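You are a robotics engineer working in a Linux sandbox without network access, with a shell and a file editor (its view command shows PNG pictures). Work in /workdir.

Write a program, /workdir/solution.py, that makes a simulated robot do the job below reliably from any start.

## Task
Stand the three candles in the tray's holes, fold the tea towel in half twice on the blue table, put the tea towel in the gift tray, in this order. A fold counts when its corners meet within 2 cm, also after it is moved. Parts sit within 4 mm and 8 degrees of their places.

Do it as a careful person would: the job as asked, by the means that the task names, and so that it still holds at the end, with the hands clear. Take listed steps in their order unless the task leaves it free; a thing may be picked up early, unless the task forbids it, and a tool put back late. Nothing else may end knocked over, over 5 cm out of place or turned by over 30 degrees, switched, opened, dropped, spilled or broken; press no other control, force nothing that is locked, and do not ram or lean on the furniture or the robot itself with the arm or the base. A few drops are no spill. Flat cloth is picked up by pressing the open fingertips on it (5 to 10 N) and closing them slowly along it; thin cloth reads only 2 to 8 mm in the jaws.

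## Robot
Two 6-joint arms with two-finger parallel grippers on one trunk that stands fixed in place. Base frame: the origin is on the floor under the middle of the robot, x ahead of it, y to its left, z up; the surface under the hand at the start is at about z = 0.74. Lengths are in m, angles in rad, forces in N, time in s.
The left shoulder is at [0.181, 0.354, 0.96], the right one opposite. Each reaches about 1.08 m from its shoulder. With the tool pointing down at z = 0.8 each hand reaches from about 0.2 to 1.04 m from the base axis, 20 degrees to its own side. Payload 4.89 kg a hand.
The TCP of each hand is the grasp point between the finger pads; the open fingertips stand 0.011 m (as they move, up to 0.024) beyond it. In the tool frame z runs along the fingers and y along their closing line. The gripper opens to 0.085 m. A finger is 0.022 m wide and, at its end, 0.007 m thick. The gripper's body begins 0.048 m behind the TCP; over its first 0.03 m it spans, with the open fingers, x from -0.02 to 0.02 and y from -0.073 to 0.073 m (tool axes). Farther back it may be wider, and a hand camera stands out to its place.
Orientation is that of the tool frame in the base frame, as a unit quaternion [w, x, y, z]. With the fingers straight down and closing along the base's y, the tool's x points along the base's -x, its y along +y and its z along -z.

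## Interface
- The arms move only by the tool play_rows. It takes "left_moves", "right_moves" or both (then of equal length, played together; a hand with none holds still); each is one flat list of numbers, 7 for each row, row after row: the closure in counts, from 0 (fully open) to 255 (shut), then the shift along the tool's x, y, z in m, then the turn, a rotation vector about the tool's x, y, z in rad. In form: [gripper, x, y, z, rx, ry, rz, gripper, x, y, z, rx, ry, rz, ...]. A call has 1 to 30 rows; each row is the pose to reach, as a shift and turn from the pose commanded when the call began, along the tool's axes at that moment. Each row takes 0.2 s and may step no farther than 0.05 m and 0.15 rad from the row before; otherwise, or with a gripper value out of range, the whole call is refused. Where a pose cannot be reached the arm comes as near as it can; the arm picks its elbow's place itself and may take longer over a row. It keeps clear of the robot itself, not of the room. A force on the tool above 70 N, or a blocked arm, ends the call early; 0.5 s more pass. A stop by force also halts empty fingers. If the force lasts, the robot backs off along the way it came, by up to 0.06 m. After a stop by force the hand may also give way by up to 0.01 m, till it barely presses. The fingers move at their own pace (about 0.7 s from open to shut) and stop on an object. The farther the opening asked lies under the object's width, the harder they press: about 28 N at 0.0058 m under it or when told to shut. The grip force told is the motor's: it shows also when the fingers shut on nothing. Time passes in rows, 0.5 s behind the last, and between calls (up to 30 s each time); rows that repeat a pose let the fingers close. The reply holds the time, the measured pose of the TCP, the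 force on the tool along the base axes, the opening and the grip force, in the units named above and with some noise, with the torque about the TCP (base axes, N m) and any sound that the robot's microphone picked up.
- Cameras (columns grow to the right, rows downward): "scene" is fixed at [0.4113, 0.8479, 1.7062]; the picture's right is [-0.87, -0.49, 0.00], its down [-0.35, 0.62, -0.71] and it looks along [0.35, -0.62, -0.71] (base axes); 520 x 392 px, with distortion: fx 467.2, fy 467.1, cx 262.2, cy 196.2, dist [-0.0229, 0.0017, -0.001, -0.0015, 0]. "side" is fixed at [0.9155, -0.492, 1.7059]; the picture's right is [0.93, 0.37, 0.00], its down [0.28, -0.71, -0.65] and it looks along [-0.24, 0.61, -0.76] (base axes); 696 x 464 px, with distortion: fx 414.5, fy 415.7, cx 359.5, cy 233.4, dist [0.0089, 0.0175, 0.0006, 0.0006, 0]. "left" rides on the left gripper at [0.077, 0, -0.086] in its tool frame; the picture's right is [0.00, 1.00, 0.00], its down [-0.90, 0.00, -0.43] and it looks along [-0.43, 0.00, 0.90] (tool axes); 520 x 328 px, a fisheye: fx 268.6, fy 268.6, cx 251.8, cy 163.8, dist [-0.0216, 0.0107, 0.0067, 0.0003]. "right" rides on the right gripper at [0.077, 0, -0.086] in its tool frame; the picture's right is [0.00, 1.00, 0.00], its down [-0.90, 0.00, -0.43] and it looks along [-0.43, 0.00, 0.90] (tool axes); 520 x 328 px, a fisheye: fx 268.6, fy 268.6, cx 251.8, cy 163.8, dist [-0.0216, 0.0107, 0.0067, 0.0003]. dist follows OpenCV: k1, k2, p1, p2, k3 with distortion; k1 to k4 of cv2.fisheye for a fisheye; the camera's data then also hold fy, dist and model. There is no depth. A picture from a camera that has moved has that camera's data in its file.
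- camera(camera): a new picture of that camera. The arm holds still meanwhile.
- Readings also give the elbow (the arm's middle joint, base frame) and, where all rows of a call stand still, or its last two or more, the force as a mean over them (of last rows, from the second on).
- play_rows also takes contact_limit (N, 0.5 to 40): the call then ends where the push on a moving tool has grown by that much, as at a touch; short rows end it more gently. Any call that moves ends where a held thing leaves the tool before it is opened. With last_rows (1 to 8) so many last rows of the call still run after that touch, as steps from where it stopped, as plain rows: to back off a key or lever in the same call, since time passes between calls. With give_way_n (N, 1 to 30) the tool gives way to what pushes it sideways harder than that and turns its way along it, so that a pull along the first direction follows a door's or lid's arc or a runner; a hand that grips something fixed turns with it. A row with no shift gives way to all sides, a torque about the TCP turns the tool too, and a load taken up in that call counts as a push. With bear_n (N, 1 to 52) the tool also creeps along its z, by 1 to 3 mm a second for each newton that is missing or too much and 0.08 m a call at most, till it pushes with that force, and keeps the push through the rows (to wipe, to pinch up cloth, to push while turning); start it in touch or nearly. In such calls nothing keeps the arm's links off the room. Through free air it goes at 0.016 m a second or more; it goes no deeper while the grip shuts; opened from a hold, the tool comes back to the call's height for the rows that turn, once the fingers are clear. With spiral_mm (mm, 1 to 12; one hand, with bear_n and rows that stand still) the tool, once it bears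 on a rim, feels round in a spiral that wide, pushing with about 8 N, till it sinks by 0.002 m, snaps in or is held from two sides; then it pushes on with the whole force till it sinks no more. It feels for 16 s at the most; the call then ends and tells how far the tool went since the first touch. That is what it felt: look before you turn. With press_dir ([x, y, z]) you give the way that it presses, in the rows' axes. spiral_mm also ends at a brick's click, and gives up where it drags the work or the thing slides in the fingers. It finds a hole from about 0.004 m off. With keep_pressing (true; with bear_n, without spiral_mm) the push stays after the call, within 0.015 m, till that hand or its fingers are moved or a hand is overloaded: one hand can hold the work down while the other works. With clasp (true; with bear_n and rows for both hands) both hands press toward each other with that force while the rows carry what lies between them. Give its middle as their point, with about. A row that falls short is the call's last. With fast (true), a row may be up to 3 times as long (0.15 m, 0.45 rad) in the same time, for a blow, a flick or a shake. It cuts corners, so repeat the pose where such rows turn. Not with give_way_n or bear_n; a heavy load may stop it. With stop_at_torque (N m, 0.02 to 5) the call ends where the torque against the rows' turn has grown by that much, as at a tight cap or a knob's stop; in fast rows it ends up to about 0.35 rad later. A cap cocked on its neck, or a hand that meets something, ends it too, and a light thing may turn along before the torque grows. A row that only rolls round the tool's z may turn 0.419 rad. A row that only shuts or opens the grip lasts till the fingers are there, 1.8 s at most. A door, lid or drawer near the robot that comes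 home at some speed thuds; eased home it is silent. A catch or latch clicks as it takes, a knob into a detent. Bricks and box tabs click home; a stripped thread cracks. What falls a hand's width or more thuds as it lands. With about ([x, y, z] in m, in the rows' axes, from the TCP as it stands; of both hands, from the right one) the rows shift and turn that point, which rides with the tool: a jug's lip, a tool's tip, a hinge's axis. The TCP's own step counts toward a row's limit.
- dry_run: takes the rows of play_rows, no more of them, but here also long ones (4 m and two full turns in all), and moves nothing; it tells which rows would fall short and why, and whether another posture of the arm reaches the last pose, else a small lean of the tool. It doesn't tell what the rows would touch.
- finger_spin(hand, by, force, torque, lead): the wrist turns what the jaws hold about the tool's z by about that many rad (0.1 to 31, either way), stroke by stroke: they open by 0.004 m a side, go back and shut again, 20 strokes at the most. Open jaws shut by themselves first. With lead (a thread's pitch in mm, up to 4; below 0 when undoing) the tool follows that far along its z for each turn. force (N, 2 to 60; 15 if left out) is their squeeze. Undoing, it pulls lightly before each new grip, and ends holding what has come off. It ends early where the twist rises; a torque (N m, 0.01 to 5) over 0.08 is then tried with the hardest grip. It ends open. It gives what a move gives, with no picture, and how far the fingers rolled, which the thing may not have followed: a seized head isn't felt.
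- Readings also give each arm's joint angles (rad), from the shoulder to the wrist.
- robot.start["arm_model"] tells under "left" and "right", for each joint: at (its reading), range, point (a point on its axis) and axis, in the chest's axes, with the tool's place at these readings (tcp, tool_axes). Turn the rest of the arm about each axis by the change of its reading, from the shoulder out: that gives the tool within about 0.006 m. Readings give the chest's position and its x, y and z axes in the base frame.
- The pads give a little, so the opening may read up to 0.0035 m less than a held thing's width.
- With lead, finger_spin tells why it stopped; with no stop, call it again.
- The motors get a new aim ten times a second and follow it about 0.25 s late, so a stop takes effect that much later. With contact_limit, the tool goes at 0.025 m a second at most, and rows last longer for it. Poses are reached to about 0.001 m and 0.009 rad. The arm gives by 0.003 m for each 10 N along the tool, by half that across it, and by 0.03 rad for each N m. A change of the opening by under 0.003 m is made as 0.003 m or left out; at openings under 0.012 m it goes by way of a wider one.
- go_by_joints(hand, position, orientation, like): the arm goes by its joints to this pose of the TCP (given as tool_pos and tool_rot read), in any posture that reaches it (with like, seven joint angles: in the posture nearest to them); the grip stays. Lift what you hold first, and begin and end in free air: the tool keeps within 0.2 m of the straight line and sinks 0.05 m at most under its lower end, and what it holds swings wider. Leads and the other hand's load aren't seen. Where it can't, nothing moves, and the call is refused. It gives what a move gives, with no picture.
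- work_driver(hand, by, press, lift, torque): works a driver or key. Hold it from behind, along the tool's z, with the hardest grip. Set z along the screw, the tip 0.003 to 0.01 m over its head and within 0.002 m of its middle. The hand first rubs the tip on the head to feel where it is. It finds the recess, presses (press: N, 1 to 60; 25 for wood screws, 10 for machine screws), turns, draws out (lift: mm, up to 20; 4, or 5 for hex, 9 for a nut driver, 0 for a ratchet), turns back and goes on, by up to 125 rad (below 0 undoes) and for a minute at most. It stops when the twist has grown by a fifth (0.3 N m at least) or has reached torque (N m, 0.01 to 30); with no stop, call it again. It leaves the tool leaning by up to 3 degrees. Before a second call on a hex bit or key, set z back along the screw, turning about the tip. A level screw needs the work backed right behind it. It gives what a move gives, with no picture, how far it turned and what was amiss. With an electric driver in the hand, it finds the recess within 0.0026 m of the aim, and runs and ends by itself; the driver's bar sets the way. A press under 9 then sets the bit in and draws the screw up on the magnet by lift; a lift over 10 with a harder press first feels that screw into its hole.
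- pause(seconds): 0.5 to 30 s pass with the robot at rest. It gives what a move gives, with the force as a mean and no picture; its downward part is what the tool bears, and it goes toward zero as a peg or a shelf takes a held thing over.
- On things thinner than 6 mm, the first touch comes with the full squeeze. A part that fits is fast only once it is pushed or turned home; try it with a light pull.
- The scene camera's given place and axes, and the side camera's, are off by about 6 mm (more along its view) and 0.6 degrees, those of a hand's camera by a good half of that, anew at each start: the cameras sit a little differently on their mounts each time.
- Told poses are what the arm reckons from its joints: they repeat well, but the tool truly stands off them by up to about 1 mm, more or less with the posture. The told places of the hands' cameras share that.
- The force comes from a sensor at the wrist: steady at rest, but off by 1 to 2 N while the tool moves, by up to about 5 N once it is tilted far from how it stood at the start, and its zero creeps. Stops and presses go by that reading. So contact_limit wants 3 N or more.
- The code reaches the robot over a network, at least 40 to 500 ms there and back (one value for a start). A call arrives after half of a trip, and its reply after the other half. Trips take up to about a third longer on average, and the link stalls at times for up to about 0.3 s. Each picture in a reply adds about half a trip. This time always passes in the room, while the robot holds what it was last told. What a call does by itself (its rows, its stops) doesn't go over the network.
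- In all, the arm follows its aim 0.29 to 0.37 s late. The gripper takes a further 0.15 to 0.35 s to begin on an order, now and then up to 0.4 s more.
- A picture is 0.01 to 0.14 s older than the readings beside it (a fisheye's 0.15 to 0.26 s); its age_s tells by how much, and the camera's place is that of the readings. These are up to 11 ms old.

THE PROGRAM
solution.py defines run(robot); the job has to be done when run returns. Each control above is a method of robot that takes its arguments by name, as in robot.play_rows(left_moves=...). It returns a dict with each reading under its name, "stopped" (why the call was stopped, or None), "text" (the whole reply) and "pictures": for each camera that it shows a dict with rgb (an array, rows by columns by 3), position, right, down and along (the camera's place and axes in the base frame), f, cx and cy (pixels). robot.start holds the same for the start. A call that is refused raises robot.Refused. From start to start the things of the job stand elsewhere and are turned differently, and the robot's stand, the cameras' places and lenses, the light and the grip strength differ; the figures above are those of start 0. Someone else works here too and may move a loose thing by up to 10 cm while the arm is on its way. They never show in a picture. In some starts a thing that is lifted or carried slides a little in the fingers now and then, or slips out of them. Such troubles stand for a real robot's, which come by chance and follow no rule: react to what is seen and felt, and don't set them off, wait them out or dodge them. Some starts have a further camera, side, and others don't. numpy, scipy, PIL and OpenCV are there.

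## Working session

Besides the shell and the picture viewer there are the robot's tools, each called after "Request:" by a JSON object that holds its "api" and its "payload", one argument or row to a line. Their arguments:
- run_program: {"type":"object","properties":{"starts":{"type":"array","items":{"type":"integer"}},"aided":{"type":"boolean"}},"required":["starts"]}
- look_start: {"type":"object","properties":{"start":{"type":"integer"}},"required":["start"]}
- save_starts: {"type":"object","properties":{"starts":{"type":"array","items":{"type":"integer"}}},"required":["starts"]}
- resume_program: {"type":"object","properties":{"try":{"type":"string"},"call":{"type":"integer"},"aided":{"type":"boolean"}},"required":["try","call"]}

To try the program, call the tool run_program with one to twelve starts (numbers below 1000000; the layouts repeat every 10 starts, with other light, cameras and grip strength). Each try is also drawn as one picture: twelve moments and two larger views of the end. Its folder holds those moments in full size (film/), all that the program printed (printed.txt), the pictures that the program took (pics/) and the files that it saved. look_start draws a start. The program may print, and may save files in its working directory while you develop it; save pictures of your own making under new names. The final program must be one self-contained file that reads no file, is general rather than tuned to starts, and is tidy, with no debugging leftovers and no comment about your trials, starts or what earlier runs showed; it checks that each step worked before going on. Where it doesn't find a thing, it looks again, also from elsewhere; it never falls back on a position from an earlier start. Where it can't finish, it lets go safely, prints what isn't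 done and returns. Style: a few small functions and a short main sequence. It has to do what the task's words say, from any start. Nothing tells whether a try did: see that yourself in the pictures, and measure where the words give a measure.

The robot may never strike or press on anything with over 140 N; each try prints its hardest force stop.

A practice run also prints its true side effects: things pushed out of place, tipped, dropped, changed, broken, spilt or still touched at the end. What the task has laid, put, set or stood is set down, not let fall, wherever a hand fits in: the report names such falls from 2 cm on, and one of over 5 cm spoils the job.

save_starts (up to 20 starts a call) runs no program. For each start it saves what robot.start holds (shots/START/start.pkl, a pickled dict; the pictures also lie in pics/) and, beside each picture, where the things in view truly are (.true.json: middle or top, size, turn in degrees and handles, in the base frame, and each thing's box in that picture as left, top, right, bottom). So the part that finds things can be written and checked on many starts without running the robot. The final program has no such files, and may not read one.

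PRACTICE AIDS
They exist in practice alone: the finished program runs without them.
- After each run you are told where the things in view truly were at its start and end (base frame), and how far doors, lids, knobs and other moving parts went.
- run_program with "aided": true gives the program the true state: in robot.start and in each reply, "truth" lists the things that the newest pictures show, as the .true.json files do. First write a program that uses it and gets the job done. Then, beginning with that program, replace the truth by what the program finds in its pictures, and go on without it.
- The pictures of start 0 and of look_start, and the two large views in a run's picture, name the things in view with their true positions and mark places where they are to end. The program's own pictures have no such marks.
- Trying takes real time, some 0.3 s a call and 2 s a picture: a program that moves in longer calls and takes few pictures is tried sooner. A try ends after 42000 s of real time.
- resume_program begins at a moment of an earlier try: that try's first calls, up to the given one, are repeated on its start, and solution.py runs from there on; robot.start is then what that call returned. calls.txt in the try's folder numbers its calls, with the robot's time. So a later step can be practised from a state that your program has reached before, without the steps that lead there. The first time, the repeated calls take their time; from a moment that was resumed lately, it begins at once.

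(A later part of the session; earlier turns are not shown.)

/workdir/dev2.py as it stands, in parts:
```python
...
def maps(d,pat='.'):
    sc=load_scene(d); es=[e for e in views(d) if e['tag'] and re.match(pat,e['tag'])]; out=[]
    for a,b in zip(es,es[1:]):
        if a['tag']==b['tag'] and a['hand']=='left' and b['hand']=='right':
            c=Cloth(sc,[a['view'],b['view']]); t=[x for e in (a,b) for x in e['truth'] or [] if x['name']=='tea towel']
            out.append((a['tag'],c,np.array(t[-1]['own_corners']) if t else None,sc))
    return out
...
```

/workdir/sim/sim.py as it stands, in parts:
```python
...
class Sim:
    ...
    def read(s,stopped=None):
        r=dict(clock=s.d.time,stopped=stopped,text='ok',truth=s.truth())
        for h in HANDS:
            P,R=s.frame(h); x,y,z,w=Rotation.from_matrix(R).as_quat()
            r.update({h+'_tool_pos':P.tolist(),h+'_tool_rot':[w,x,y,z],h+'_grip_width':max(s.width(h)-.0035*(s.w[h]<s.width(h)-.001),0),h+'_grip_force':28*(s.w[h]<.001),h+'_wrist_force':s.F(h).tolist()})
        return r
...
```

```bash
cd /workdir; cat exp_r7.py; diff exp_r7.py exp_r8.py; cat devhead.py
```

```text
def leaning(frame, v, height, yaw, lean):
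    """Shut fingertips here that point along the frame's v by lean; less far back where the arm's reach ends."""
    sign = np.sign(across(towards(yaw)) @ frame.deep)
    poses = [tip_pose(frame.at(0, v), height, yaw, 0, sign * more) for more in np.arange(lean, 0.91, 0.05)]
    return next((pose for pose in poses if spare_reach("right", pose) > 0.01), poses[0])


def follow(arms, frame, way, yaw, speed=0.2, **more):
    arms.move({"right": [leaning(frame, v, height, yaw, lean) for v, height, lean in way], **more}, speed, cloth=True)


def top_view(arms, scene, frame, v, tag):
    arms.move({"right": [raised(arms.aim["right"], max(arms.aim["right"][2], 0.86)), view_pose("right", at_height(frame.at(0, v), TABLE_Z), 0.36, frame.yaw, 0, 0.2)]}, jaws={"right": JAW_SPAN})
    arms.tag = tag
    cloth = Cloth(scene, [arms.look("right")])
    report(arms, tag, frame)
    return cloth


def run(robot):
    arms, scene, p = resumed(robot)
    edge, depth = Frame(*p["edge"]), 0.174
    raise_ridge(arms, edge.at(0, depth - 0.018), edge.deep)
    clasp(arms, reach_tip("right", edge.at(0, depth / 2 + 0.003), 0.006, arms.aim["right"][3], roll=0))
    brink, tray, yaw = Frame((0.59, -0.12), (1, 0)), scene.tray, -np.pi / 2
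    watch = view_pose("left", at_height(brink.at(0, 0.03), TABLE_Z + 0.14), 0.42, brink.yaw - np.pi / 2, 1.15, 0.15)

    def slide_and_take(cloth, offset):
        tail = packet_nose(cloth, -brink.deep)
        side = np.sign(-tail.uv(cloth_truth(arms))[:, 0].mean())
        press_on(arms, {"right": raised(tip_pose(tail.at(0, -0.135), 0.004, wrap(tail.yaw + np.pi / 2)), CLOTH_Z + 0.004 + FINGER - finger_retreat(0.08))}, 0.08)
        here = arms.aim["right"]
        end = np.r_[brink.at(0, 0.135 - 0.032), here[2], yaw, 0, 0]
        arms.move({"right": [end, end]}, 0.1)
        arms.move({"right": [raised(end, end[2] + 0.07)]})
        side_look(arms, "slid", brink)
        grip = Frame(brink.at(side * offset, 0), brink.deep)
        follow(arms, grip, [(-0.06, 0.1, 0.4), (-0.07, -0.001, 0.9), (-0.004, -0.001, 0.9)], yaw, left=[watch])
        arms.grip({"right": 0}, 5)
        arms.log(f"regripped {offset}", "right")
        follow(arms, grip, [(0.0, 0.03, 0.9), (0.12, 0.2, 0.9), (0.14, 0.31, 0.9)], yaw, 0.15)
        snap(arms, "hang", brink, "left")
        return side * offset

    def lay_down(frame, u, tag):
        berth = Frame(frame.at(u, 0), frame.deep)
        follow(arms, berth, [(-0.11, 0.31, 0.9), (-0.055, 0.25, 0.9)], yaw, 0.15)
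        side_look(arms, "over", frame)
        follow(arms, berth, [(-0.10, 0.215, 0.9), (-0.16, 0.165, 0.9), (-0.27, 0.06, 0.75), (-0.297, 0.022, 0.5)], yaw, 0.15)
        side_look(arms, tag, frame)
        return berth

    def let_off(berth):
        arms.grip({"right": 0.025})
        follow(arms, berth, [(-0.325, 0.065, 0.5), (-0.33, 0.1, 0.4)], yaw, 0.1)

    arms.move({"right": [raised(arms.aim["right"], 0.86), leaning(brink, 0.08, 0.22, -0.8, 0)]}, cloth=True)
    follow(arms, brink, [(0.05, 0.28, -0.6), (-0.06, 0.29, -1.1), (-0.06, 0.028, -1.1), (0.1, 0.028, -1.1), (0.205, 0.028, -0.55), (0.255, 0.008, -0.3)], yaw)
    release(arms, {"right": 0.004 * brink.deep}, 0.03)
    mimic = Frame(brink.at(0, 0.36), brink.deep)
    for offset in (0, 0.03):
        u = slide_and_take(top_view(arms, scene, brink, 0.1, "packet"), offset)
        berth = lay_down(tray, u, f"tray {offset}")
        follow(arms, berth, [(-0.27, 0.06, 0.75), (-0.15, 0.2, 0.9), (-0.14, 0.31, 0.9)], yaw, 0.15)
        let_off(lay_down(mimic, u, f"table {offset}"))
    u = slide_and_take(top_view(arms, scene, brink, 0.1, "packet"), 0.015)
    let_off(lay_down(tray, u, "tray last"))
    top_view(arms, scene, tray, -0.19, "tray")
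3c3
< def leaning(frame, v, height, yaw, lean):
---
> def leaning(frame, v, height, yaw, lean, u=0, tilt=0):
6c6
<     poses = [tip_pose(frame.at(0, v), height, yaw, 0, sign * more) for more in np.arange(lean, 0.91, 0.05)]
---
>     poses = [tip_pose(frame.at(u, v), height, yaw, tilt, sign * more) for more in np.arange(lean, 0.91, 0.05)]
11c11
<     arms.move({"right": [leaning(frame, v, height, yaw, lean) for v, height, lean in way], **more}, speed, cloth=True)
---
>     arms.move({"right": [leaning(frame, v, height, yaw, *rest) for v, height, *rest in way], **more}, speed, cloth=True)
28c28
<     watch = view_pose("left", at_height(brink.at(0, 0.03), TABLE_Z + 0.14), 0.42, brink.yaw - np.pi / 2, 1.15, 0.15)
---
>     watch = view_pose("left", at_height(brink.at(0, -0.03), TABLE_Z + 0.14), 0.48, brink.yaw - np.pi / 2, 1.15, 0.15)
30,32c30,31
<     def slide_and_take(cloth, offset):
<         tail = packet_nose(cloth, -brink.deep)
<         side = np.sign(-tail.uv(cloth_truth(arms))[:, 0].mean())
---
>     def slide(cloth, sign):
>         tail = packet_nose(cloth, sign * brink.deep)
35,36c34,35
<         end = np.r_[brink.at(0, 0.135 - 0.032), here[2], yaw, 0, 0]
<         arms.move({"right": [end, end]}, 0.1)
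---
>         end = np.r_[brink.at(0, 0.135 - 0.034), here[2], yaw, 0, 0]
>         arms.move({"right": [np.r_[here[:3], end[3:]], end, end]}, 0.1)
39,40c38,49
<         grip = Frame(brink.at(side * offset, 0), brink.deep)
<         follow(arms, grip, [(-0.06, 0.1, 0.4), (-0.07, -0.001, 0.9), (-0.004, -0.001, 0.9)], yaw, left=[watch])
---
>         return np.sign(brink.uv(cloth_truth(arms))[:, 0].mean())
> 
>     def take(u, probes=(), tilt=0):
>         follow(arms, brink, [(-0.06, 0.1, 0.4, u), (-0.07, -0.001, 0.9, u), (-0.004, -0.001, 0.9, u)], yaw, left=[watch])
>         for there in probes:
>             follow(arms, brink, [(-0.004, -0.001, 0.9, there)], yaw, 0.1)
>             arms.grip({"right": 0}, 4)
>             arms.log(f"probe {there:.3f}", "right")
>             arms.grip({"right": 0.07})
>         if probes:
>             side_look(arms, "probed", brink)
>             follow(arms, brink, [(-0.004, -0.001, 0.9, u)], yaw, 0.1)
42,43c51,52
<         arms.log(f"regripped {offset}", "right")
<         follow(arms, grip, [(0.0, 0.03, 0.9), (0.12, 0.2, 0.9), (0.14, 0.31, 0.9)], yaw, 0.15)
---
>         arms.log(f"regripped {u}", "right")
>         follow(arms, brink, [(0.0, 0.03, 0.9, u), (0.08, 0.2, 0.9, 0.7 * u, tilt), (0.08, 0.31, 0.7, 0.3 * u, tilt), (-0.04, 0.31, 0.5, 0.3 * u, tilt)], yaw, 0.15)
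45d53
<         return side * offset
47,51c55,59
<     def lay_down(frame, u, tag):
<         berth = Frame(frame.at(u, 0), frame.deep)
<         follow(arms, berth, [(-0.11, 0.31, 0.9), (-0.055, 0.25, 0.9)], yaw, 0.15)
<         side_look(arms, "over", frame)
<         follow(arms, berth, [(-0.10, 0.215, 0.9), (-0.16, 0.165, 0.9), (-0.27, 0.06, 0.75), (-0.297, 0.022, 0.5)], yaw, 0.15)
---
>     def lay_down(frame, u, tag, low=False, tilt=0, floor=0):
>         way = [(-0.41, 0.31, 0.5, 0.3 * u, tilt)]
>         way += ([(-0.43, 0.075, 0.2, 0.6 * u, tilt), (-0.3, 0.075, 0, 0.8 * u, tilt / 2), (-0.2, 0.05, 0, u)] if low else
>                 [(-0.41, 0.225, 0.5, 0.3 * u, tilt), (-0.3, 0.19, 0.3, 0.5 * u, tilt), (-0.2, 0.11, 0.1, 0.8 * u, tilt / 2), (-0.12, 0.04, 0, u)])
>         follow(arms, frame, way + [(-0.095, 0.017 - floor, -0.1, u)], yaw, 0.12)
53d60
<         return berth
55c62
<     def let_off(berth):
---
>     def let_off(frame, u, floor=0):
57c64,67
<         follow(arms, berth, [(-0.325, 0.065, 0.5), (-0.33, 0.1, 0.4)], yaw, 0.1)
---
>         follow(arms, frame, [(-0.085, 0.03 - floor, -0.05, u), (-0.085, 0.1, 0, u)], yaw, 0.1)
> 
>     def up(u):
>         follow(arms, tray, [(-0.12, 0.05, 0, u), (-0.25, 0.22, 0.3, 0.6 * u), (-0.28, 0.31, 0.5, 0.3 * u)], yaw, 0.15)
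62,70c72,88
<     mimic = Frame(brink.at(0, 0.36), brink.deep)
<     for offset in (0, 0.03):
<         u = slide_and_take(top_view(arms, scene, brink, 0.1, "packet"), offset)
<         berth = lay_down(tray, u, f"tray {offset}")
<         follow(arms, berth, [(-0.27, 0.06, 0.75), (-0.15, 0.2, 0.9), (-0.14, 0.31, 0.9)], yaw, 0.15)
<         let_off(lay_down(mimic, u, f"table {offset}"))
<     u = slide_and_take(top_view(arms, scene, brink, 0.1, "packet"), 0.015)
<     let_off(lay_down(tray, u, "tray last"))
<     top_view(arms, scene, tray, -0.19, "tray")
---
>     mimic = Frame(brink.at(0, 0.37), brink.deep)
>     side = slide(top_view(arms, scene, brink, 0.1, "packet"), -1)
>     outer = np.abs(brink.uv(cloth_truth(arms))[:, 0]).max()
>     u = side * 0.05
>     take(u, [side * (outer + 0.011 - overlap) for overlap in (0.006, 0.014, 0.022)])
>     lay_down(tray, u, "tray medium")
>     up(u)
>     lay_down(mimic, u, "table medium", floor=0.005)
>     let_off(mimic, u, 0.005)
>     side = slide(top_view(arms, scene, brink, 0.12, "packet"), 1)
>     u = side * 0.05
>     take(u, tilt=-0.35 * side)
>     lay_down(tray, u, "tray tilt", tilt=-0.35 * side)
>     up(u)
>     lay_down(tray, u, "tray low", low=True)
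>     let_off(tray, u)
>     top_view(arms, scene, tray, -0.17, "tray")


def cloth_truth(arms):
    return np.array(arms.thing("tea towel")[0]["own_corners"])


def report(arms, tag, frame=None):
    if not arms.thing("tea towel"):
        return None
    t = arms.thing("tea towel")[0]
    c = np.array(t["own_corners"])
    apart = np.linalg.norm(c[:, None] - c, axis=-1)
    if frame is not None:
        c[:, :2] = frame.uv(c); c[:, 2] -= CLOTH_Z
    arms.log(f"== {tag}: {np.round(c * 1000).astype(int).tolist()} open {t['lies_open']} top {t['top_z']} pairs {np.sort(np.round(1000 * apart[np.triu_indices(4, 1)]).astype(int)).tolist()}")
    return np.array(t["own_corners"])


def see(arms, scene, tag, frame=None):
    arms.tag = tag
    cloth = see_towel(arms, scene)
    if not arms.thing("tea towel"):
        side_look(arms, "x")
    cloth.true = report(arms, tag, frame)
    return cloth


def side_look(arms, tag, frame=None):
    arms.truth = arms.robot.camera(camera="scene").get("truth") or arms.truth
    arms.calls += 1
    report(arms, tag, frame)



def resumed(robot):
    robot.start = {**robot.pause(seconds=0.5), "pictures": {}}
    arms = Arms(robot)
    here = arms.pose("right")
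    key = min(SCENES, key=lambda k: np.linalg.norm(np.array(SCENES[k]["right"]) - here[:3]) + abs(SCENES[k]["clock"] - arms.readings["clock"]))
    p = SCENES[key]
    table = Frame(*p["table"][:2]); table.length, table.depth = p["table"][2:]
    scene = Scene(table, Frame(*p["tray"]))
    scene.fixtures = spatial.KDTree(np.array(p["back"] + [(9, 9)]))
    arms.rest = {hand: rest_pose(hand, bearing(hand, table.at(SIDE[hand] * table.length / 2, 0))) for hand in HANDS}
    back = np.array(p["back"])
    pickle.dump(dict(table=vars(scene.table), tray=vars(scene.tray), back=back), open("scene.pkl", "wb"))
    arms.log(f"resumed {key}")
    return arms, scene, p



def snap(arms, tag, frame=None, hand="right"):
    arms.tag = tag
    arms.look(hand)
    if not arms.thing("tea towel"):
        side_look(arms, tag, frame)
    else:
        report(arms, tag, frame)
```

```bash
cd /workdir; ls src_013 src_011 src_017; grep -n "def fold_lengthwise" -A 40 src_013/*.py | head -70
```

```text
src_011:
candles.py
core.py
exp.py
scene.py
towel.py
towelsee.py
view.py

src_013:
candles.py
core.py
scene.py
towel.py
towelsee.py
view.py

src_017:
candles.py
core.py
fold1.py
fold2.py
scene.py
towel.py
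towelsee.py
view.py
src_013/towel.py:306:def fold_lengthwise(arms, scene, cloth, edge):
src_013/towel.py-307-    """Lifts the flat towel by the middles of its short edges and lays it down doubled. Returns the lane, or None."""
src_013/towel.py-308-    signs = max((dict(zip(HANDS, order)) for order in ((1, -1), (-1, 1))),
src_013/towel.py-309-                key=lambda signs: arm_gap({hand: edge.at(sign * 0.23, 0.18) for hand, sign in signs.items()}))
src_013/towel.py-310-    cloth = see_closer(arms, scene, cloth, {hand: edge.at(sign * 0.22, 0.1) for hand, sign in signs.items()})
src_013/towel.py-311-    edge = cloth.long_edge()
src_013/towel.py-312-    if edge is None:
src_013/towel.py-313-        return None
src_013/towel.py-314-    corners = {hand: edge.at(sign * TOWEL_LENGTH / 2, 0) for hand, sign in signs.items()}
src_013/towel.py-315-    ends = {hand: corner + TOWEL_WIDTH / 2 * unit(end_at(cloth, edge, signs[hand], TOWEL_WIDTH / 2) - corner)
src_013/towel.py-316-            for hand, corner in corners.items()}
src_013/towel.py-317-    crease = unit(ends["left"] - ends["right"])
src_013/towel.py-318-    poses = {hand: crease_grip(hand, ends[hand] - SIDE[hand] * 0.016 * crease, crease) for hand in HANDS}
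src_013/towel.py-319-    arms.log(f"ends {[np.round(1000 * edge.uv(e)) for e in ends.values()]} true {np.round(1000 * edge.uv(cloth_truth(arms))).astype(int).tolist()} off {[np.round(1000 * edge.uv(fingertips(e))) for e in poses.values()]}")  # dev
src_013/towel.py-320-    if any(abs(edge.deep @ (fingertips(poses[hand]) - ends[hand])) > 0.003 for hand in HANDS):
src_013/towel.py-321-        return None
src_013/towel.py-322-    pinch(arms, poses, 0.055)
src_013/towel.py-323-    side_look(arms, "pinch1", edge)  # dev
src_013/towel.py-324-    length, slack = TOWEL_WIDTH / 2 - 0.022, np.linalg.norm(hand_gap(arms)) - 0.006
src_013/towel.py-325-    lane = find_lane(scene, length, TOWEL_LENGTH, {hand: SIDE[hand] * slack / 2 for hand in HANDS}, [("right", 0, 0)], edge.yaw)
src_013/towel.py-326-    arms.log(f"fold1 {lane.info}")  # dev
src_013/towel.py-327-    yaws = {hand: turned(pose[3], lane.left) for hand, pose in poses.items()}
src_013/towel.py-328-    lift(arms, {hand: lane.at(u, 0.03 - length) for hand, u in lane.holds.items()}, length + 0.06, yaws)
src_013/towel.py-329-    gap = stretch(arms, TOWEL_LENGTH + 0.01) or slack
src_013/towel.py-330-    side_look(arms, "hung1", lane)  # dev
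src_013/towel.py-331-    lane.holds = {hand: np.sign(u) * (gap - 0.005) / 2 for hand, u in lane.holds.items()}
src_013/towel.py-332-    lay(arms, lane, lane.way(0.003, length / 2), yaws)
src_013/towel.py-333-    side_look(arms, "laid1", lane)  # dev
src_013/towel.py-334-    release(arms, dict.fromkeys(HANDS, 0.005 * lane.deep))
src_013/towel.py-335-    return lane
```

```bash
cd /workdir; ls runs; cat lg.sh; sh lg.sh 024_start76 | cut -c1-260; cat t29.py; cat mock3.py
```

```text
002_start1
003_start8
004_start8
005_start8
006_start0
006_start1
006_start11
006_start14
006_start2
006_start3
006_start4
006_start5
006_start6
006_start7
006_start8
006_start9
007_start20
007_start21
007_start22
007_start23
007_start24
007_start25
007_start26
007_start27
007_start28
007_start29
008_start30
008_start31
008_start32
008_start33
008_start34
008_start35
008_start36
008_start37
008_start38
008_start39
009_start40
009_start41
009_start42
009_start43
009_start44
009_start45
009_start46
009_start47
009_start48
009_start49
010_start50
010_start51
010_start52
010_start53
010_start54
010_start55
010_start56
010_start57
010_start58
010_start59
010_start60
010_start62
011_start61
011_start63
011_start64
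011_start65
011_start66
011_start67
011_start68
011_start69
011_start70
011_start71
011_start72
011_start73
012_start1
013_start74
013_start75
013_start76
013_start77
013_start78
013_start79
013_start80
013_start81
013_start82
013_start83
013_start90
013_start91
014_start79
015_start76
016_start76
017_start100
017_start101
017_start102
017_start103
017_start104
017_start105
017_start106
017_start107
017_start108
017_start109
017_start110
017_start111
018_start76
019_start76
020_start76
021_start76
022_start76
023_start76
024_start76
sed 's/np.float64//g; s/ open 0[.0-9]*//; s/^#[0-9]* \[[0-9]*s clk \([0-9.]*\)\]/\1/' runs/$1/log.txt | cut -c1-${2:-230}
275.6 resumed 013_start76:122
285.5 pinched 0.055 r:[ 0.77  -0.012  0.766 -0.006  0.004  0.002] w=0.0036 F=[ 0.2 -0.4  9. ]
293.3 clasped 0.04 r:[ 0.703 -0.011  0.772 -0.006 -0.002 -0.   ] w=0.0036 F=[ 0.6 -0.5 -0.5]
308.7 == packet: [[85, 34, 0], [82, 36, 7], [81, 27, 5], [82, 31, 1]] top 0.756 pairs [4, 6, 8, 8, 9, 9]
318.3 == slid: [[89, -21, 0], [86, -19, 7], [86, -28, 5], [86, -24, 1]] top 0.755 pairs [4, 6, 8, 8, 9, 9]
328.0 probe 0.094 r:[ 0.567 -0.026  0.764 -1.571  0.003  0.914] w=0.0036 F=[-0.7 -0.7  1.2]
334.4 probe 0.086 r:[ 0.566 -0.034  0.763 -1.58  -0.009  0.903] w=0.0041 F=[-1.6 -0.5  2.1]
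341.9 probe 0.078 r:[ 0.564 -0.043  0.758 -1.565  0.009  0.882] w=0.0071 F=[-3.2 -1.   3.9]
345.0 == probed: [[90, -30, -17], [88, -44, -2], [87, -48, -5], [88, -39, -12]] top 0.755 pairs [5, 10, 11, 11, 21, 22]
355.3 regripped 0.05 r:[ 0.566 -0.07   0.754 -1.578 -0.01   0.867] w=0.0125 F=[-2.2 -0.4 -0.4]
359.6 == hang: [[52, -63, 313], [46, -65, 359], [50, -59, 329], [49, -59, 321]] top 1.1 pairs [8, 9, 17, 31, 39, 46]
369.4 == tray medium: [[92, -113, 33], [83, -91, 70], [85, -105, 43], [85, -107, 35]] top 0.811 pairs [8, 9, 15, 30, 39, 44]
382.9 == table medium: [[92, -113, 28], [82, -92, 66], [84, -105, 39], [85, -107, 30]] top 0.807 pairs [9, 9, 16, 30, 39, 45]
390.4 == packet: [[94, 310, 11], [90, 338, 0], [86, 336, 11], [89, 319, 18]] top 0.762 pairs [12, 12, 19, 26, 27, 30]
405.1 == slid: [[-95, 0, 13], [-99, -24, -8], [-95, -25, 8], [-95, -8, 17]] top 0.761 pairs [9, 17, 19, 25, 30, 32]
419.4 regripped -0.05 r:[ 0.567 -0.17   0.762 -1.574 -0.003  0.903] w=0.0041 F=[-0.2 -0.7  0.4]
423.6 == hang: [[-58, -47, 331], [-27, -84, 323], [-50, -59, 347], [-55, -51, 341]] top 1.088 pairs [11, 11, 22, 42, 47, 49]
433.1 == tray tilt: [[-95, -86, 16], [-83, -118, 45], [-91, -81, 39], [-93, -82, 24]] top 0.786 pairs [9, 15, 24, 38, 43, 45]
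445.6 == tray low: [[-94, -83, 16], [-86, -115, 45], [-92, -81, 39], [-93, -80, 21]] top 0.786 pairs [6, 18, 23, 35, 43, 44]
453.6 == tray: [[-95, -78, 5], [-95, -63, 10], [-92, -63, 5], [-97, -73, 7]] top 0.766 pairs [6, 6, 11, 11, 15, 16]
exec(open('dev2.py').read())
ims=[]
for d in sys.argv[1:]:
  for e in views(d):
    t=e['tag']; r=e['view'].rgb
    if t.startswith('side'): ims.append(label(cv2.resize(r[30:140,165:335][::-1,::-1],None,fx=2.7,fy=2.7,interpolation=cv2.INTER_CUBIC),t))
    elif t in('scooped','hung','clasp'): ims.append(label(cv2.resize(r[130:328,100:405],None,fx=1.5,fy=1.5,interpolation=cv2.INTER_CUBIC),t))
    elif t.startswith('top'): ims.append(label(cv2.resize(r[40:260,90:420],None,fx=1.39,fy=1.35,interpolation=cv2.INTER_CUBIC),t))
    elif t.startswith('hang'): ims.append(label(cv2.resize(r[0:230,80:435][::-1,::-1],None,fx=1.29,fy=1.29,interpolation=cv2.INTER_CUBIC),t))
    elif t in('packet','tray'): ims.append(label(cv2.resize(r[10:240,80:435],None,fx=1.29,fy=1.29,interpolation=cv2.INTER_CUBIC),t))
grid(ims,4)
"""Kinematic check of a resume experiment with a made-up packet frame."""
from mock import *
os.chdir('/workdir'); S={}; exec(open('solution.py').read(),S); d=sys.argv[1]
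M={t:(c,tc) for t,c,tc,sc in D['maps'](d)}; os.makedirs('/tmp/mock',exist_ok=True); os.chdir('/tmp/mock')
for f in os.listdir('.'): os.remove(f)
robot=Mock(S,[M['strip']]); robot.clock=275; S['mount_error']=lambda *a:(0,0)
S['packet_nose']=lambda c,a:S['Frame']((0.81,-0.12),(1,0.03))
S['run'](robot); print('clock',round(robot.clock),'gap',round(float(robot.gap),2),'bad',robot.bad)
```

```bash
cd /workdir; cat t10.py; cat dev2.py | head -60; for r in runs/017_start1*; do echo "$r: $(grep -E 'chosen|taut|FLAT|CANDLES' $r/log.txt | sed -E 's/^#[0-9]* \[[0-9]*s clk [0-9.]*\] //; s/ l:\[.*//; s/share.*FLAT/FLAT/; s/chosen //; s/taut /t/; s/ True//; s/ False/!/; s/:[-0-9.]*\//\//g' | tr '\n' '|' | cut -c1-520)"; done
```

```text
exec(open('dev2.py').read())
# usage: tagregex cols starts...
ims=[]; cols=int(sys.argv[2])
for d in sys.argv[3:]:
    row=[]
    for t,c,tc,sc in maps(d,sys.argv[1])[:cols]:
        im=np.ascontiguousarray(np.clip(c.rgb,0,255).astype(np.uint8))
        if tc is not None:
            for k,p in enumerate(tc):
                q=np.unravel_index(np.linalg.norm(c.grid-p[:2],axis=-1).argmin(),c.mask.shape); cv2.circle(im,(int(q[1]),int(q[0])),5,[(255,0,0),(0,160,0),(0,0,255),(0,0,0)][k],2)
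        r,q=np.argwhere(c.mask).mean(axis=0).astype(int); im=np.pad(im,((200,200),(200,200),(0,0)))
        im=cv2.resize(im[r+200-115:r+200+105,q+200-165:q+200+165][::-1,::-1],None,fx=0.72,fy=0.72,interpolation=cv2.INTER_AREA)
        row.append(label(im,f"{d[9:]} {t} {c.share:.2f}"))
    ims+=row+[row[0]*0]*(cols-len(row))
grid(ims,cols)
exec(open("/workdir/dev.py").read()); exec(open("/workdir/src/candles.py").read()); exec(open("/workdir/src/towelsee.py").read())
def load_scene(d):
    p=pickle.load(open(f'runs/{d}/scene.pkl','rb'))
    def fr(v):
        f=Frame(v['origin'],v['deep']); f.__dict__.update(v); return f
    sc=Scene(fr(p['table']),fr(p['tray'])); sc.back=p['back']; sc.fixtures=spatial.KDTree(np.vstack([sc.back,(9,9)])); return sc
def maps(d,pat='.'):
    sc=load_scene(d); es=[e for e in views(d) if e['tag'] and re.match(pat,e['tag'])]; out=[]
    for a,b in zip(es,es[1:]):
        if a['tag']==b['tag'] and a['hand']=='left' and b['hand']=='right':
            c=Cloth(sc,[a['view'],b['view']]); t=[x for e in (a,b) for x in e['truth'] or [] if x['name']=='tea towel']
            out.append((a['tag'],c,np.array(t[-1]['own_corners']) if t else None,sc))
    return out
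def draw(c,tc,sc,txt,u0=170):
    im=np.ascontiguousarray(np.clip(c.rgb,0,255).astype(np.uint8))
    if tc is not None:
        for k,p in enumerate(tc):
            q=np.unravel_index(np.linalg.norm(c.grid-p[:2],axis=-1).argmin(),c.mask.shape); cv2.circle(im,(int(q[1]),int(q[0])),4,[(255,0,0),(0,255,0),(0,0,255),(0,0,0)][k],1)
    return label(im[::-1,:u0:-1][40:],txt)
runs/017_start100: CANDLES|l0/15|l0/36 r2/48|t0.399|El3/4 r2/33|t0.381|El0/3 r1/5|t0.329|El3/6 r2/19|t0.365|El0/1 r1/3|t0.331|El3/2 r2/27|t0.332|El0/2 r1/4|t0.331|El3/2 r2/69|t0.328|El0/3 r1/26|t0.333|El3/3 r2/73|t0.312|El0/2 r1/26|t0.312|El3/1 r2/3|t0.578!|
runs/017_start101: CANDLES|l3/9|El3/78 r1/49|t0.457|El3/11 r2/5|t0.400|El0/23 r1/9|t0.406|El3/44 r2/3|t0.380|El3/27 r1/67|t0.463|El0/6 r1/15|t0.405|El3/37 r1/92|t0.391|El0/8 r1/18|t0.398|FLAT|t0.475|
runs/017_start102: CANDLES|l0/38|l0/37 r2/50|t0.430|El3/3 r2/23|t0.350|l3/62|l3/44 r1/21|t0.443|El3/57 r2/4|t0.366|El0/3 r1/3|t0.577!|l1/42|l1/37 r0/131|t0.386|l0/19|l0/2 r2/3|t0.528|El3/1 r2/5|t0.402|l1/3|l1/28 r3/2|t0.399|
runs/017_start103: CANDLES!|l0/5|l0/29 r2/4|t0.479|El0/32 r1/2|t0.375|l2/0|l2/3 r0/1|t0.509|El2/43 r3/1|t0.376|l2/8|l2/6 r3/134|t0.429|El1/2 r0/6|t0.419|El2/38 r3/0|t0.369|El1/17 r0/2|t0.307|
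runs/017_start104: CANDLES|l0/12|l0/4 r2/6|t0.450|El3/5 r2/73|t0.400|El0/1 r1/2|t0.416|FLAT|t0.472|
runs/017_start105: CANDLES|l0/6|l0/16 r2/4|t0.490|El3/5 r2/2|t0.381|El0/2 r1/2|t0.403|FLAT|t0.475|l3/155|l2/1|
runs/017_start106: CANDLES|l0/15|l0/99 r2/3|t0.579!|l0/89|l3/150|l0/2|l0/34 r2/7|t0.465|El0/51 r1/6|t0.384|El3/33 r2/4|t0.449|FLAT|t0.474|r3/304|r0/312|
runs/017_start107: CANDLES|l3/77|l0/52 r2/48|t0.446|El3/4 r2/82|t0.343|l3/54|l3/5 r1/84|t0.432|El0/2 r1/32|t0.383|El3/4 r2/1|t0.403|FLAT|t0.469|l0/145|l0/5|
runs/017_start108: CANDLES|l0/9|l0/12 r2/33|t0.449|El3/3 r2/4|t0.578!|l0/74|l3/5|l3/28 r1/29|t0.451|El3/26 r2/3|t0.387|l2/25|l2/52 r3/29|t0.371|l0/3|l0/15 r2/3|t0.546|El3/1 r2/4|t0.394|El0/3 r1/14|t0.399|FLAT|El3/1 r2/5|t0.408|
runs/017_start109: CANDLES|l3/3|l3/7 r1/34|t0.453|El3/8 r2/2|t0.360|El0/86 r1/1|t0.320|El3/7 r2/1|t0.379|El0/50 r1/4|t0.372|El3/50 r2/2|t0.381|El0/47 r1/1|t0.577!|l3/11|l3/6 r1/29|t0.403|l2/3|l2/11 r0/1|t0.491|El2/33 r3/2|t0.394|
runs/017_start110: CANDLES|l0/16|l0/2 r2/2|t0.502|El3/4 r2/20|t0.390|FLAT|t0.474|El3/3 r2/4|t0.413|El3/5 r1/1|t0.381|l2/4|l2/20 r3/1|t0.404|FLAT|t0.469|El2/3 r3/1|t0.417|El2/121 r0/117|t0.405|El1/26 r0/5|t0.383|l0/38|l0/6 r2/51|t0.395|
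runs/017_start111: CANDLES|l3/3|l3/12 r1/47|t0.453|El3/47 r2/6|t0.382|El0/10 r1/7|t0.372|l0/81|l0/86 r2/31|t0.451|l0/49|l0/26 r2/4|t0.459|l3/57|l3/58 r2/32|t0.402|l3/2|l3/9 r1/15|t0.437|l0/6|
```

```bash
cd /workdir; timeout 500 python3 t10.py 's[0-9]+$' 8 017_start100 017_start101 017_start102 017_start103 017_start109 017_start111 017_start108 2>&1 | tail -3; python3 -c "
from PIL import Image; print(Image.open('/workdir/pics/m.png').size)"
```

```text
(1904, 1106)
```

View /workdir/pics/m.png

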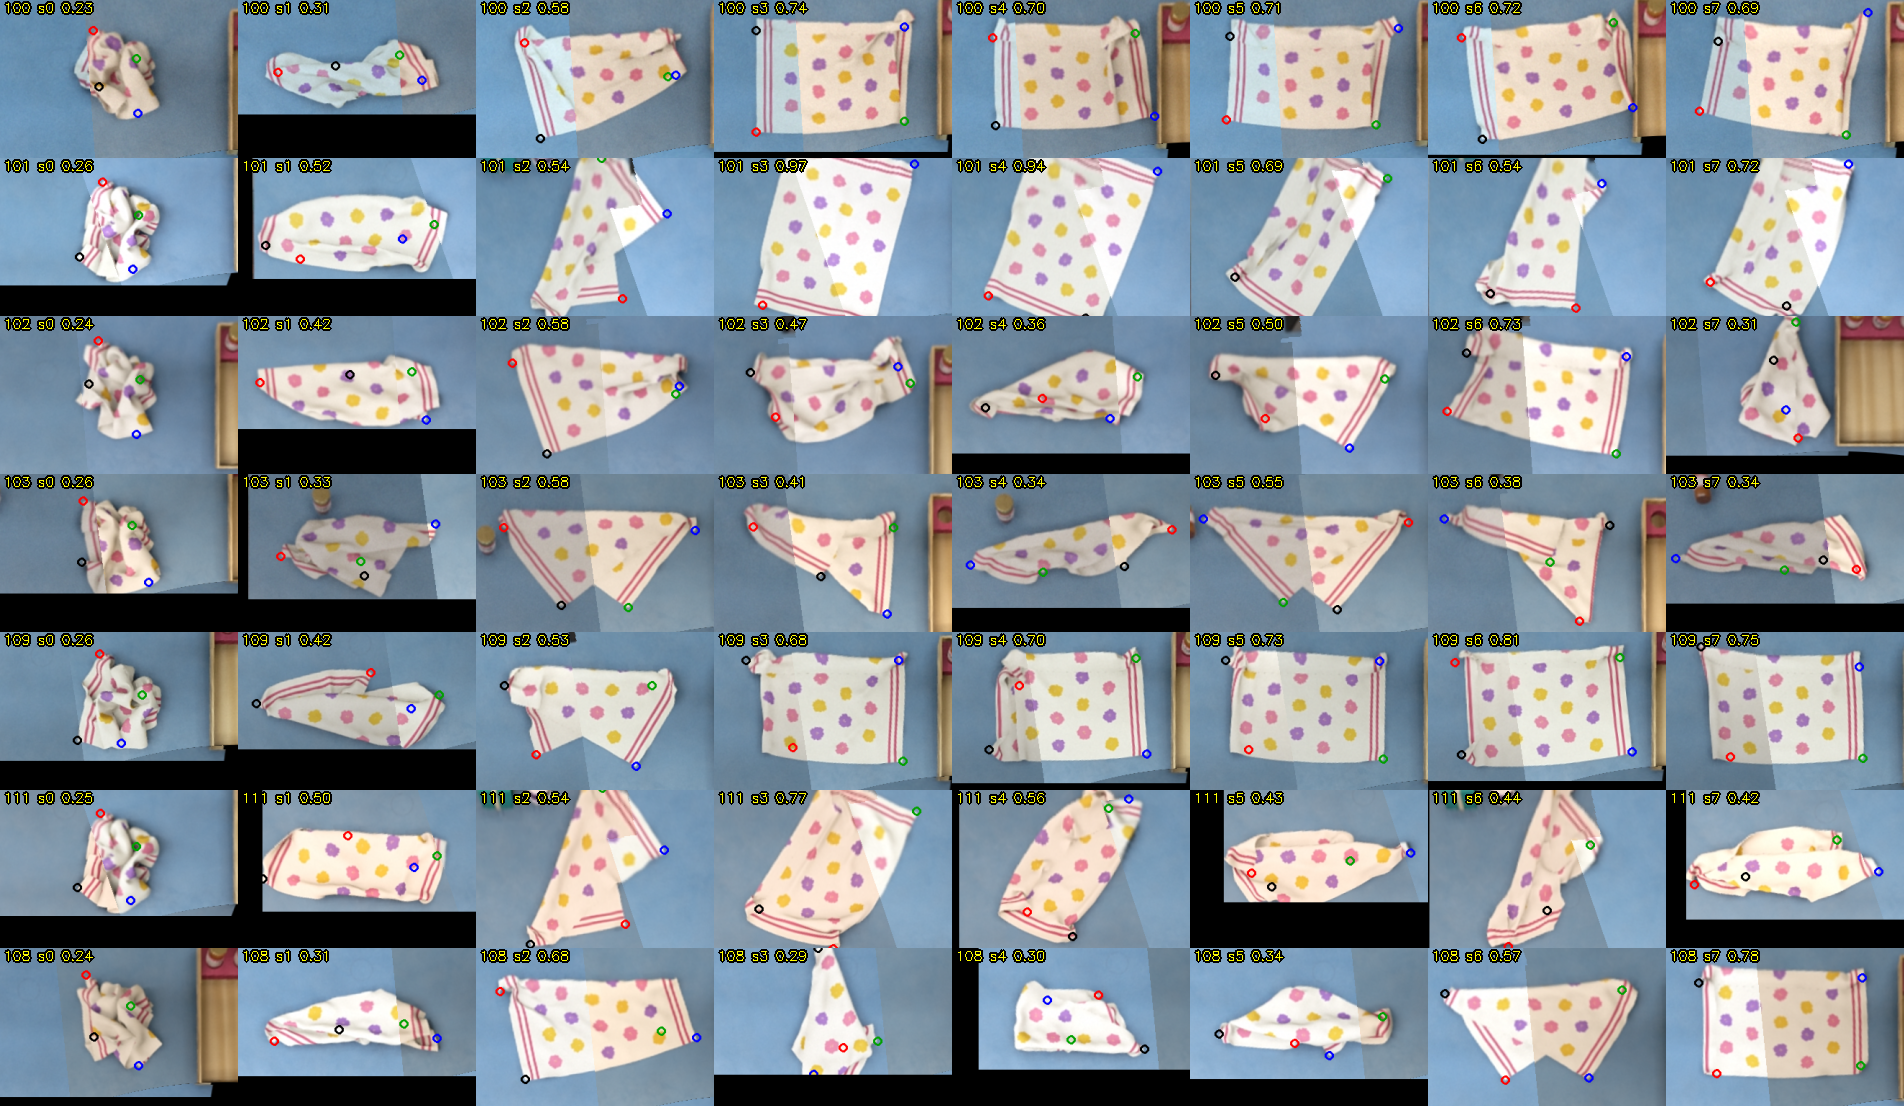

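```bash
cd /workdir; for r in runs/013_start* runs/017_start*; do grep -E '== strip|STRIP|fold1 |ends ' $r/log.txt | sed -E "s/^#[0-9]* \[[0-9]*s clk [0-9.]*\] /${r#runs/} /; s/np.float64//g; s/array//g; s/ open [0-9.]*//; s/ +/ /g; s/_start/ /" | cut -c1-215; done | grep -v ' ends '; cat t25.py
```

```text
013 74 fold1 [0.09 0.2 ] 0 room 0.025 reach 0.007 apart 0.24 edge True
013 74 == strip: [[246, 2, 2], [-242, 4, 2], [-244, 7, 0], [244, 10, 0]] top 0.753 pairs [4, 8, 486, 488, 488, 490]
013 74 STRIP depths [176, 175, 173, 177, 180] length 0.496 corners [1.0, 1.0, 0.97, 0.94]
013 75 fold1 [0.11 0.2 ] 0 room 0.033 reach 0.088 apart 0.24 edge True
013 75 == strip: [[242, 1, 0], [-238, 8, 2], [-228, 8, 0], [211, 152, 2]] top 0.763 pairs [10, 154, 463, 470, 472, 480]
013 75 STRIP depths [178, 175, 175, 167, 168] length 0.485 corners [0.97, 0.85, 0.81, 0.78]
013 76 fold1 [0.11 0.2 ] 0 room 0.033 reach 0.131 apart 0.22 edge True
013 76 == strip: [[248, 7, 1], [-238, 5, 3], [-247, 8, 0], [242, 14, 0]] top 0.752 pairs [9, 10, 480, 486, 489, 495]
013 76 STRIP depths [178, 176, 174, 176, 180] length 0.496 corners [1.0, 0.99, 0.98, 0.77]
013 78 fold1 [0.07 0.18] 0 room 0.009 reach 0.018 apart 0.22 edge True
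013 78 == strip: [[249, 7, 0], [-242, 4, 1], [-245, 2, 2], [240, 3, 1]] top 0.751 pairs [4, 10, 482, 485, 491, 494]
013 78 STRIP depths [178, 174, 169, 170, 178] length 0.492 corners [0.98, 0.97, 0.94, 0.77]
013 79 fold1 [0.11 0.2 ] 0 room 0.033 reach 0.020 apart 0.22 edge True
013 79 == strip: [[244, 8, 0], [-245, 6, 0], [-246, 5, 1], [238, 5, 6]] top 0.752 pairs [2, 9, 483, 484, 489, 490]
013 79 STRIP depths [178, 175, 172, 174, 176] length 0.496 corners [1.0, 0.99, 0.98, 0.79]
013 80 fold1 [0.07 0.16] 0 room -0.007 reach 0.005 apart 0.23 edge True
013 80 == strip: [[246, -7, 2], [-237, -11, 3], [-247, -7, 0], [245, -7, 0]] top 0.754 pairs [2, 11, 482, 483, 492, 493]
013 80 STRIP depths [167, 163, 161, 163, 166] length 0.494 corners [1.0, 0.97, 0.9, 0.87]
013 82 fold1 [0.1 0.2] 0 room 0.025 reach 0.090 apart 0.23 edge True
013 82 == strip: [[246, 4, 0], [-244, 9, 0], [-248, 2, 1], [243, 3, 4]] top 0.752 pairs [5, 8, 487, 490, 491, 494]
013 82 STRIP depths [182, 178, 171, 172, 179] length 0.496 corners [1.0, 0.99, 0.98, 0.81]
013 90 fold1 [0.07 0.16] 0 room -0.007 reach 0.002 apart 0.20 edge True
013 90 == strip: [[245, -19, 4], [-242, -12, 3], [-248, -5, 0], [241, -19, 0]] top 0.755 pairs [6, 10, 483, 487, 489, 493]
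013 90 STRIP depths [165, 161, 157, 157, 157] length 0.494 corners [1.0, 1.0, 1.0, 0.98]
017 101 fold1 [0.14 0.2 ] 0 room 0.016 reach 0.002 apart 0.23 edge True
017 101 == strip: [[242, 3, 1], [-236, 2, 5], [-248, 2, 0], [242, 20, 0]] top 0.758 pairs [13, 17, 478, 478, 490, 490]
017 101 STRIP depths [176, 176, 178, 184, 184, 182] length 0.496 corners [1.0, 0.99, 0.98, 0.77]
017 104 fold1 [0.09 0.2 ] 0 room 0.016 reach 0.007 apart 0.24 edge True
017 104 == strip: [[246, 8, 0], [-249, 18, 0], [-245, 2, 7], [239, 4, 1]] top 0.762 pairs [8, 18, 484, 488, 491, 495]
017 104 STRIP depths [177, 177, 174, 170, 171, 178] length 0.497 corners [1.0, 0.93, 0.82]
017 105 fold1 [0.09 0.22] 0 room 0.029 reach 0.072 apart 0.24 edge True
017 105 == strip: [[222, 7, 0], [-241, 155, 0], [-242, 4, 1], [240, 4, 2]] top 0.762 pairs [19, 151, 464, 482, 485, 504]
017 105 STRIP depths [164, 165, 168, 168, 171, 174] length 0.490 corners [1.0, 0.96, 0.84, 0.82]
017 106 fold1 [0.09 0.22] 0 room 0.031 reach 0.124 apart 0.23 edge True
017 106 == strip: [[246, 2, 3], [-245, 4, 0], [-247, 11, 0], [246, 8, 2]] top 0.753 pairs [6, 7, 491, 491, 493, 493]
017 106 STRIP depths [180, 176, 173, 173, 178, 180] length 0.496 corners [1.0, 0.99, 0.99, 0.94]
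017 107 fold1 [0.12 0.22] 0 room 0.036 reach 0.046 apart 0.22 edge True
017 107 == strip: [[241, 6, 0], [-244, 2, 0], [-240, 9, 0], [248, 41, 1]] top 0.77 pairs [8, 37, 481, 484, 489, 493]
017 107 STRIP depths [180, 177, 177, 175, 174, 178] length 0.496 corners [1.0, 0.99, 0.93, 0.79]
017 110 fold1 [0.09 0.06] 180 room 0.025 reach 0.066 apart 0.23 edge False
017 110 == strip: [[-248, 18, 3], [243, 3, 0], [243, 5, 12], [-244, 5, 7]] top 0.768 pairs [12, 14, 487, 487, 491, 491]
017 110 STRIP depths [168, 172, 172, 174, 174, 176] length 0.502 corners [0.98, 0.85, 0.85, 0.83]
017 110 fold1 [0.09 0.06] 180 room 0.025 reach 0.066 apart 0.24 edge False
017 110 == strip: [[248, 29, 0], [-241, 17, 2], [-247, 5, 0], [238, 7, 5]] top 0.772 pairs [14, 25, 479, 485, 489, 495]
017 110 STRIP depths [158, 154, 157, 159, 163, 170] length 0.500 corners [0.88, 0.85, 0.8, 0.71]
exec(open('dev2.py').read())
ims=[]
def crop(c,tc,txt):
    im=np.ascontiguousarray(np.clip(c.rgb,0,255).astype(np.uint8))
    if tc is not None:
        for k,p in enumerate(tc):
            q=np.unravel_index(np.linalg.norm(c.grid-p[:2],axis=-1).argmin(),c.mask.shape); cv2.circle(im,(int(q[1]),int(q[0])),4,[(255,0,0),(0,160,0),(0,0,255),(0,0,0)][k],1)
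    r,q=np.argwhere(c.mask).mean(axis=0).astype(int); im=np.pad(im,((200,200),(200,200),(0,0)))
    return label(im[r+200-100:r+200+100,q+200-150:q+200+150][::-1,::-1],txt)
for d in sys.argv[1:]:
    M=maps(d,'flat|strip')
    for a,b in zip(M,M[1:]):
        if a[0]=='flat' and b[0]=='strip':
            tc=b[2]; ims+=[crop(a[1],a[2],d[:3]+' '+d[9:]),crop(b[1],b[2],f"{1000*np.linalg.norm(tc[0]-tc[3]):.0f} {1000*np.linalg.norm(tc[1]-tc[2]):.0f}")]
grid(ims,6)
```

```bash
cd /workdir; cat dev.py | head -50; cat > t32.py <<'EOF'
exec(open('dev2.py').read())
import glob, multiprocessing as mp
def one(d):
    out=[]
    try: M=maps(d,'s[0-9]+$')
    except Exception as e: return out
    for i,(t,c,tc,sc) in enumerate(M):
        if tc is None or not 0.45<c.share<0.68: continue
        for a,b in itertools.combinations(c.corners,2):
            m=np.array([a.long,-b.long]).T
            if abs(np.linalg.det(m))<0.3: continue
            s=np.linalg.solve(m,b.place-a.place)
            if 0.04<s.min() and s.max()<0.3:
                nxt=M[i+1][1].share if i+1<len(M) else 0
                out.append((d,t,c,tc,a,b,s,nxt)); break
    return out
if __name__=='__main__':
    ds=[os.path.basename(p) for p in sorted(glob.glob('runs/01[0137]_start*'))]
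    with mp.Pool(4) as p: R=sum(p.map(one,ds),[])
    print(len(R)); pickle.dump([(d,t,dict(vars(c),views=None,table=vars(c.table),corners=[vars(k) for k in c.corners]),tc,vars(a),vars(b),s,n) for d,t,c,tc,a,b,s,n in R],open('/tmp/W.pkl','wb'))
EOF
nproc; time timeout 560 python3 t32.py
```

```text
import glob, json, pickle, os, sys
for f in ("core","view","scene"):
    exec(open(f"/workdir/src/{f}.py").read())
from PIL import Image
def grid(ims, cols, out="pics/m.png"):
    h=max(i.shape[0] for i in ims); w=max(i.shape[1] for i in ims)
    W=np.zeros((h*((len(ims)+cols-1)//cols), w*cols,3),np.uint8)
    for k,i in enumerate(ims):
        i=np.clip(i,0,255).astype(np.uint8)
        if i.ndim==2: i=np.dstack([i]*3)
        W[h*(k//cols):h*(k//cols)+i.shape[0], w*(k%cols):w*(k%cols)+i.shape[1]]=i
    Image.fromarray(W).save(out)
def logs(pat):
    return {d.split('start')[-1]: pickle.load(open(d+'/log.pkl','rb')) for d in sorted(glob.glob(f'runs/{pat}'), key=lambda d:int(d.split('start')[-1].split('_')[0])) if os.path.exists(d+'/log.pkl')}
def views(d):
    out=[]
    with open(f'runs/{d}/views.pkl' if not d.startswith('runs') else d+'/views.pkl','rb') as f:
        while True:
            try: e=pickle.load(f)
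            except EOFError: return out
            e['pic']['rgb']=cv2.imdecode(e['pic']['rgb'],1); e['view']=View(e['pic'],e['shift']); p=np.r_[e['poses'][e['hand']],0][:6]; e['view'].hide_fingers(p[:3],axes(p),e['widths'][e['hand']]); out.append(e)
def true_table(es):
    t=[x for e in es for x in (e['truth'] or []) if x['name']=='blue table'][0]; d=towards(np.radians(t['yaw']+90))
    T=Frame(np.array(t['top'][:2])-0.34*d,d); T.length=1.3; T.depth=.7; return T
def label(im,t):
    im=np.ascontiguousarray(np.clip(im,0,255).astype(np.uint8)); cv2.putText(im,str(t),(3,12),0,0.45,(0,0,0),3); cv2.putText(im,str(t),(3,12),0,0.45,(255,255,0),1); return im
2
36
real	0m51.200s
user	1m25.773s
sys	0m9.148s
```

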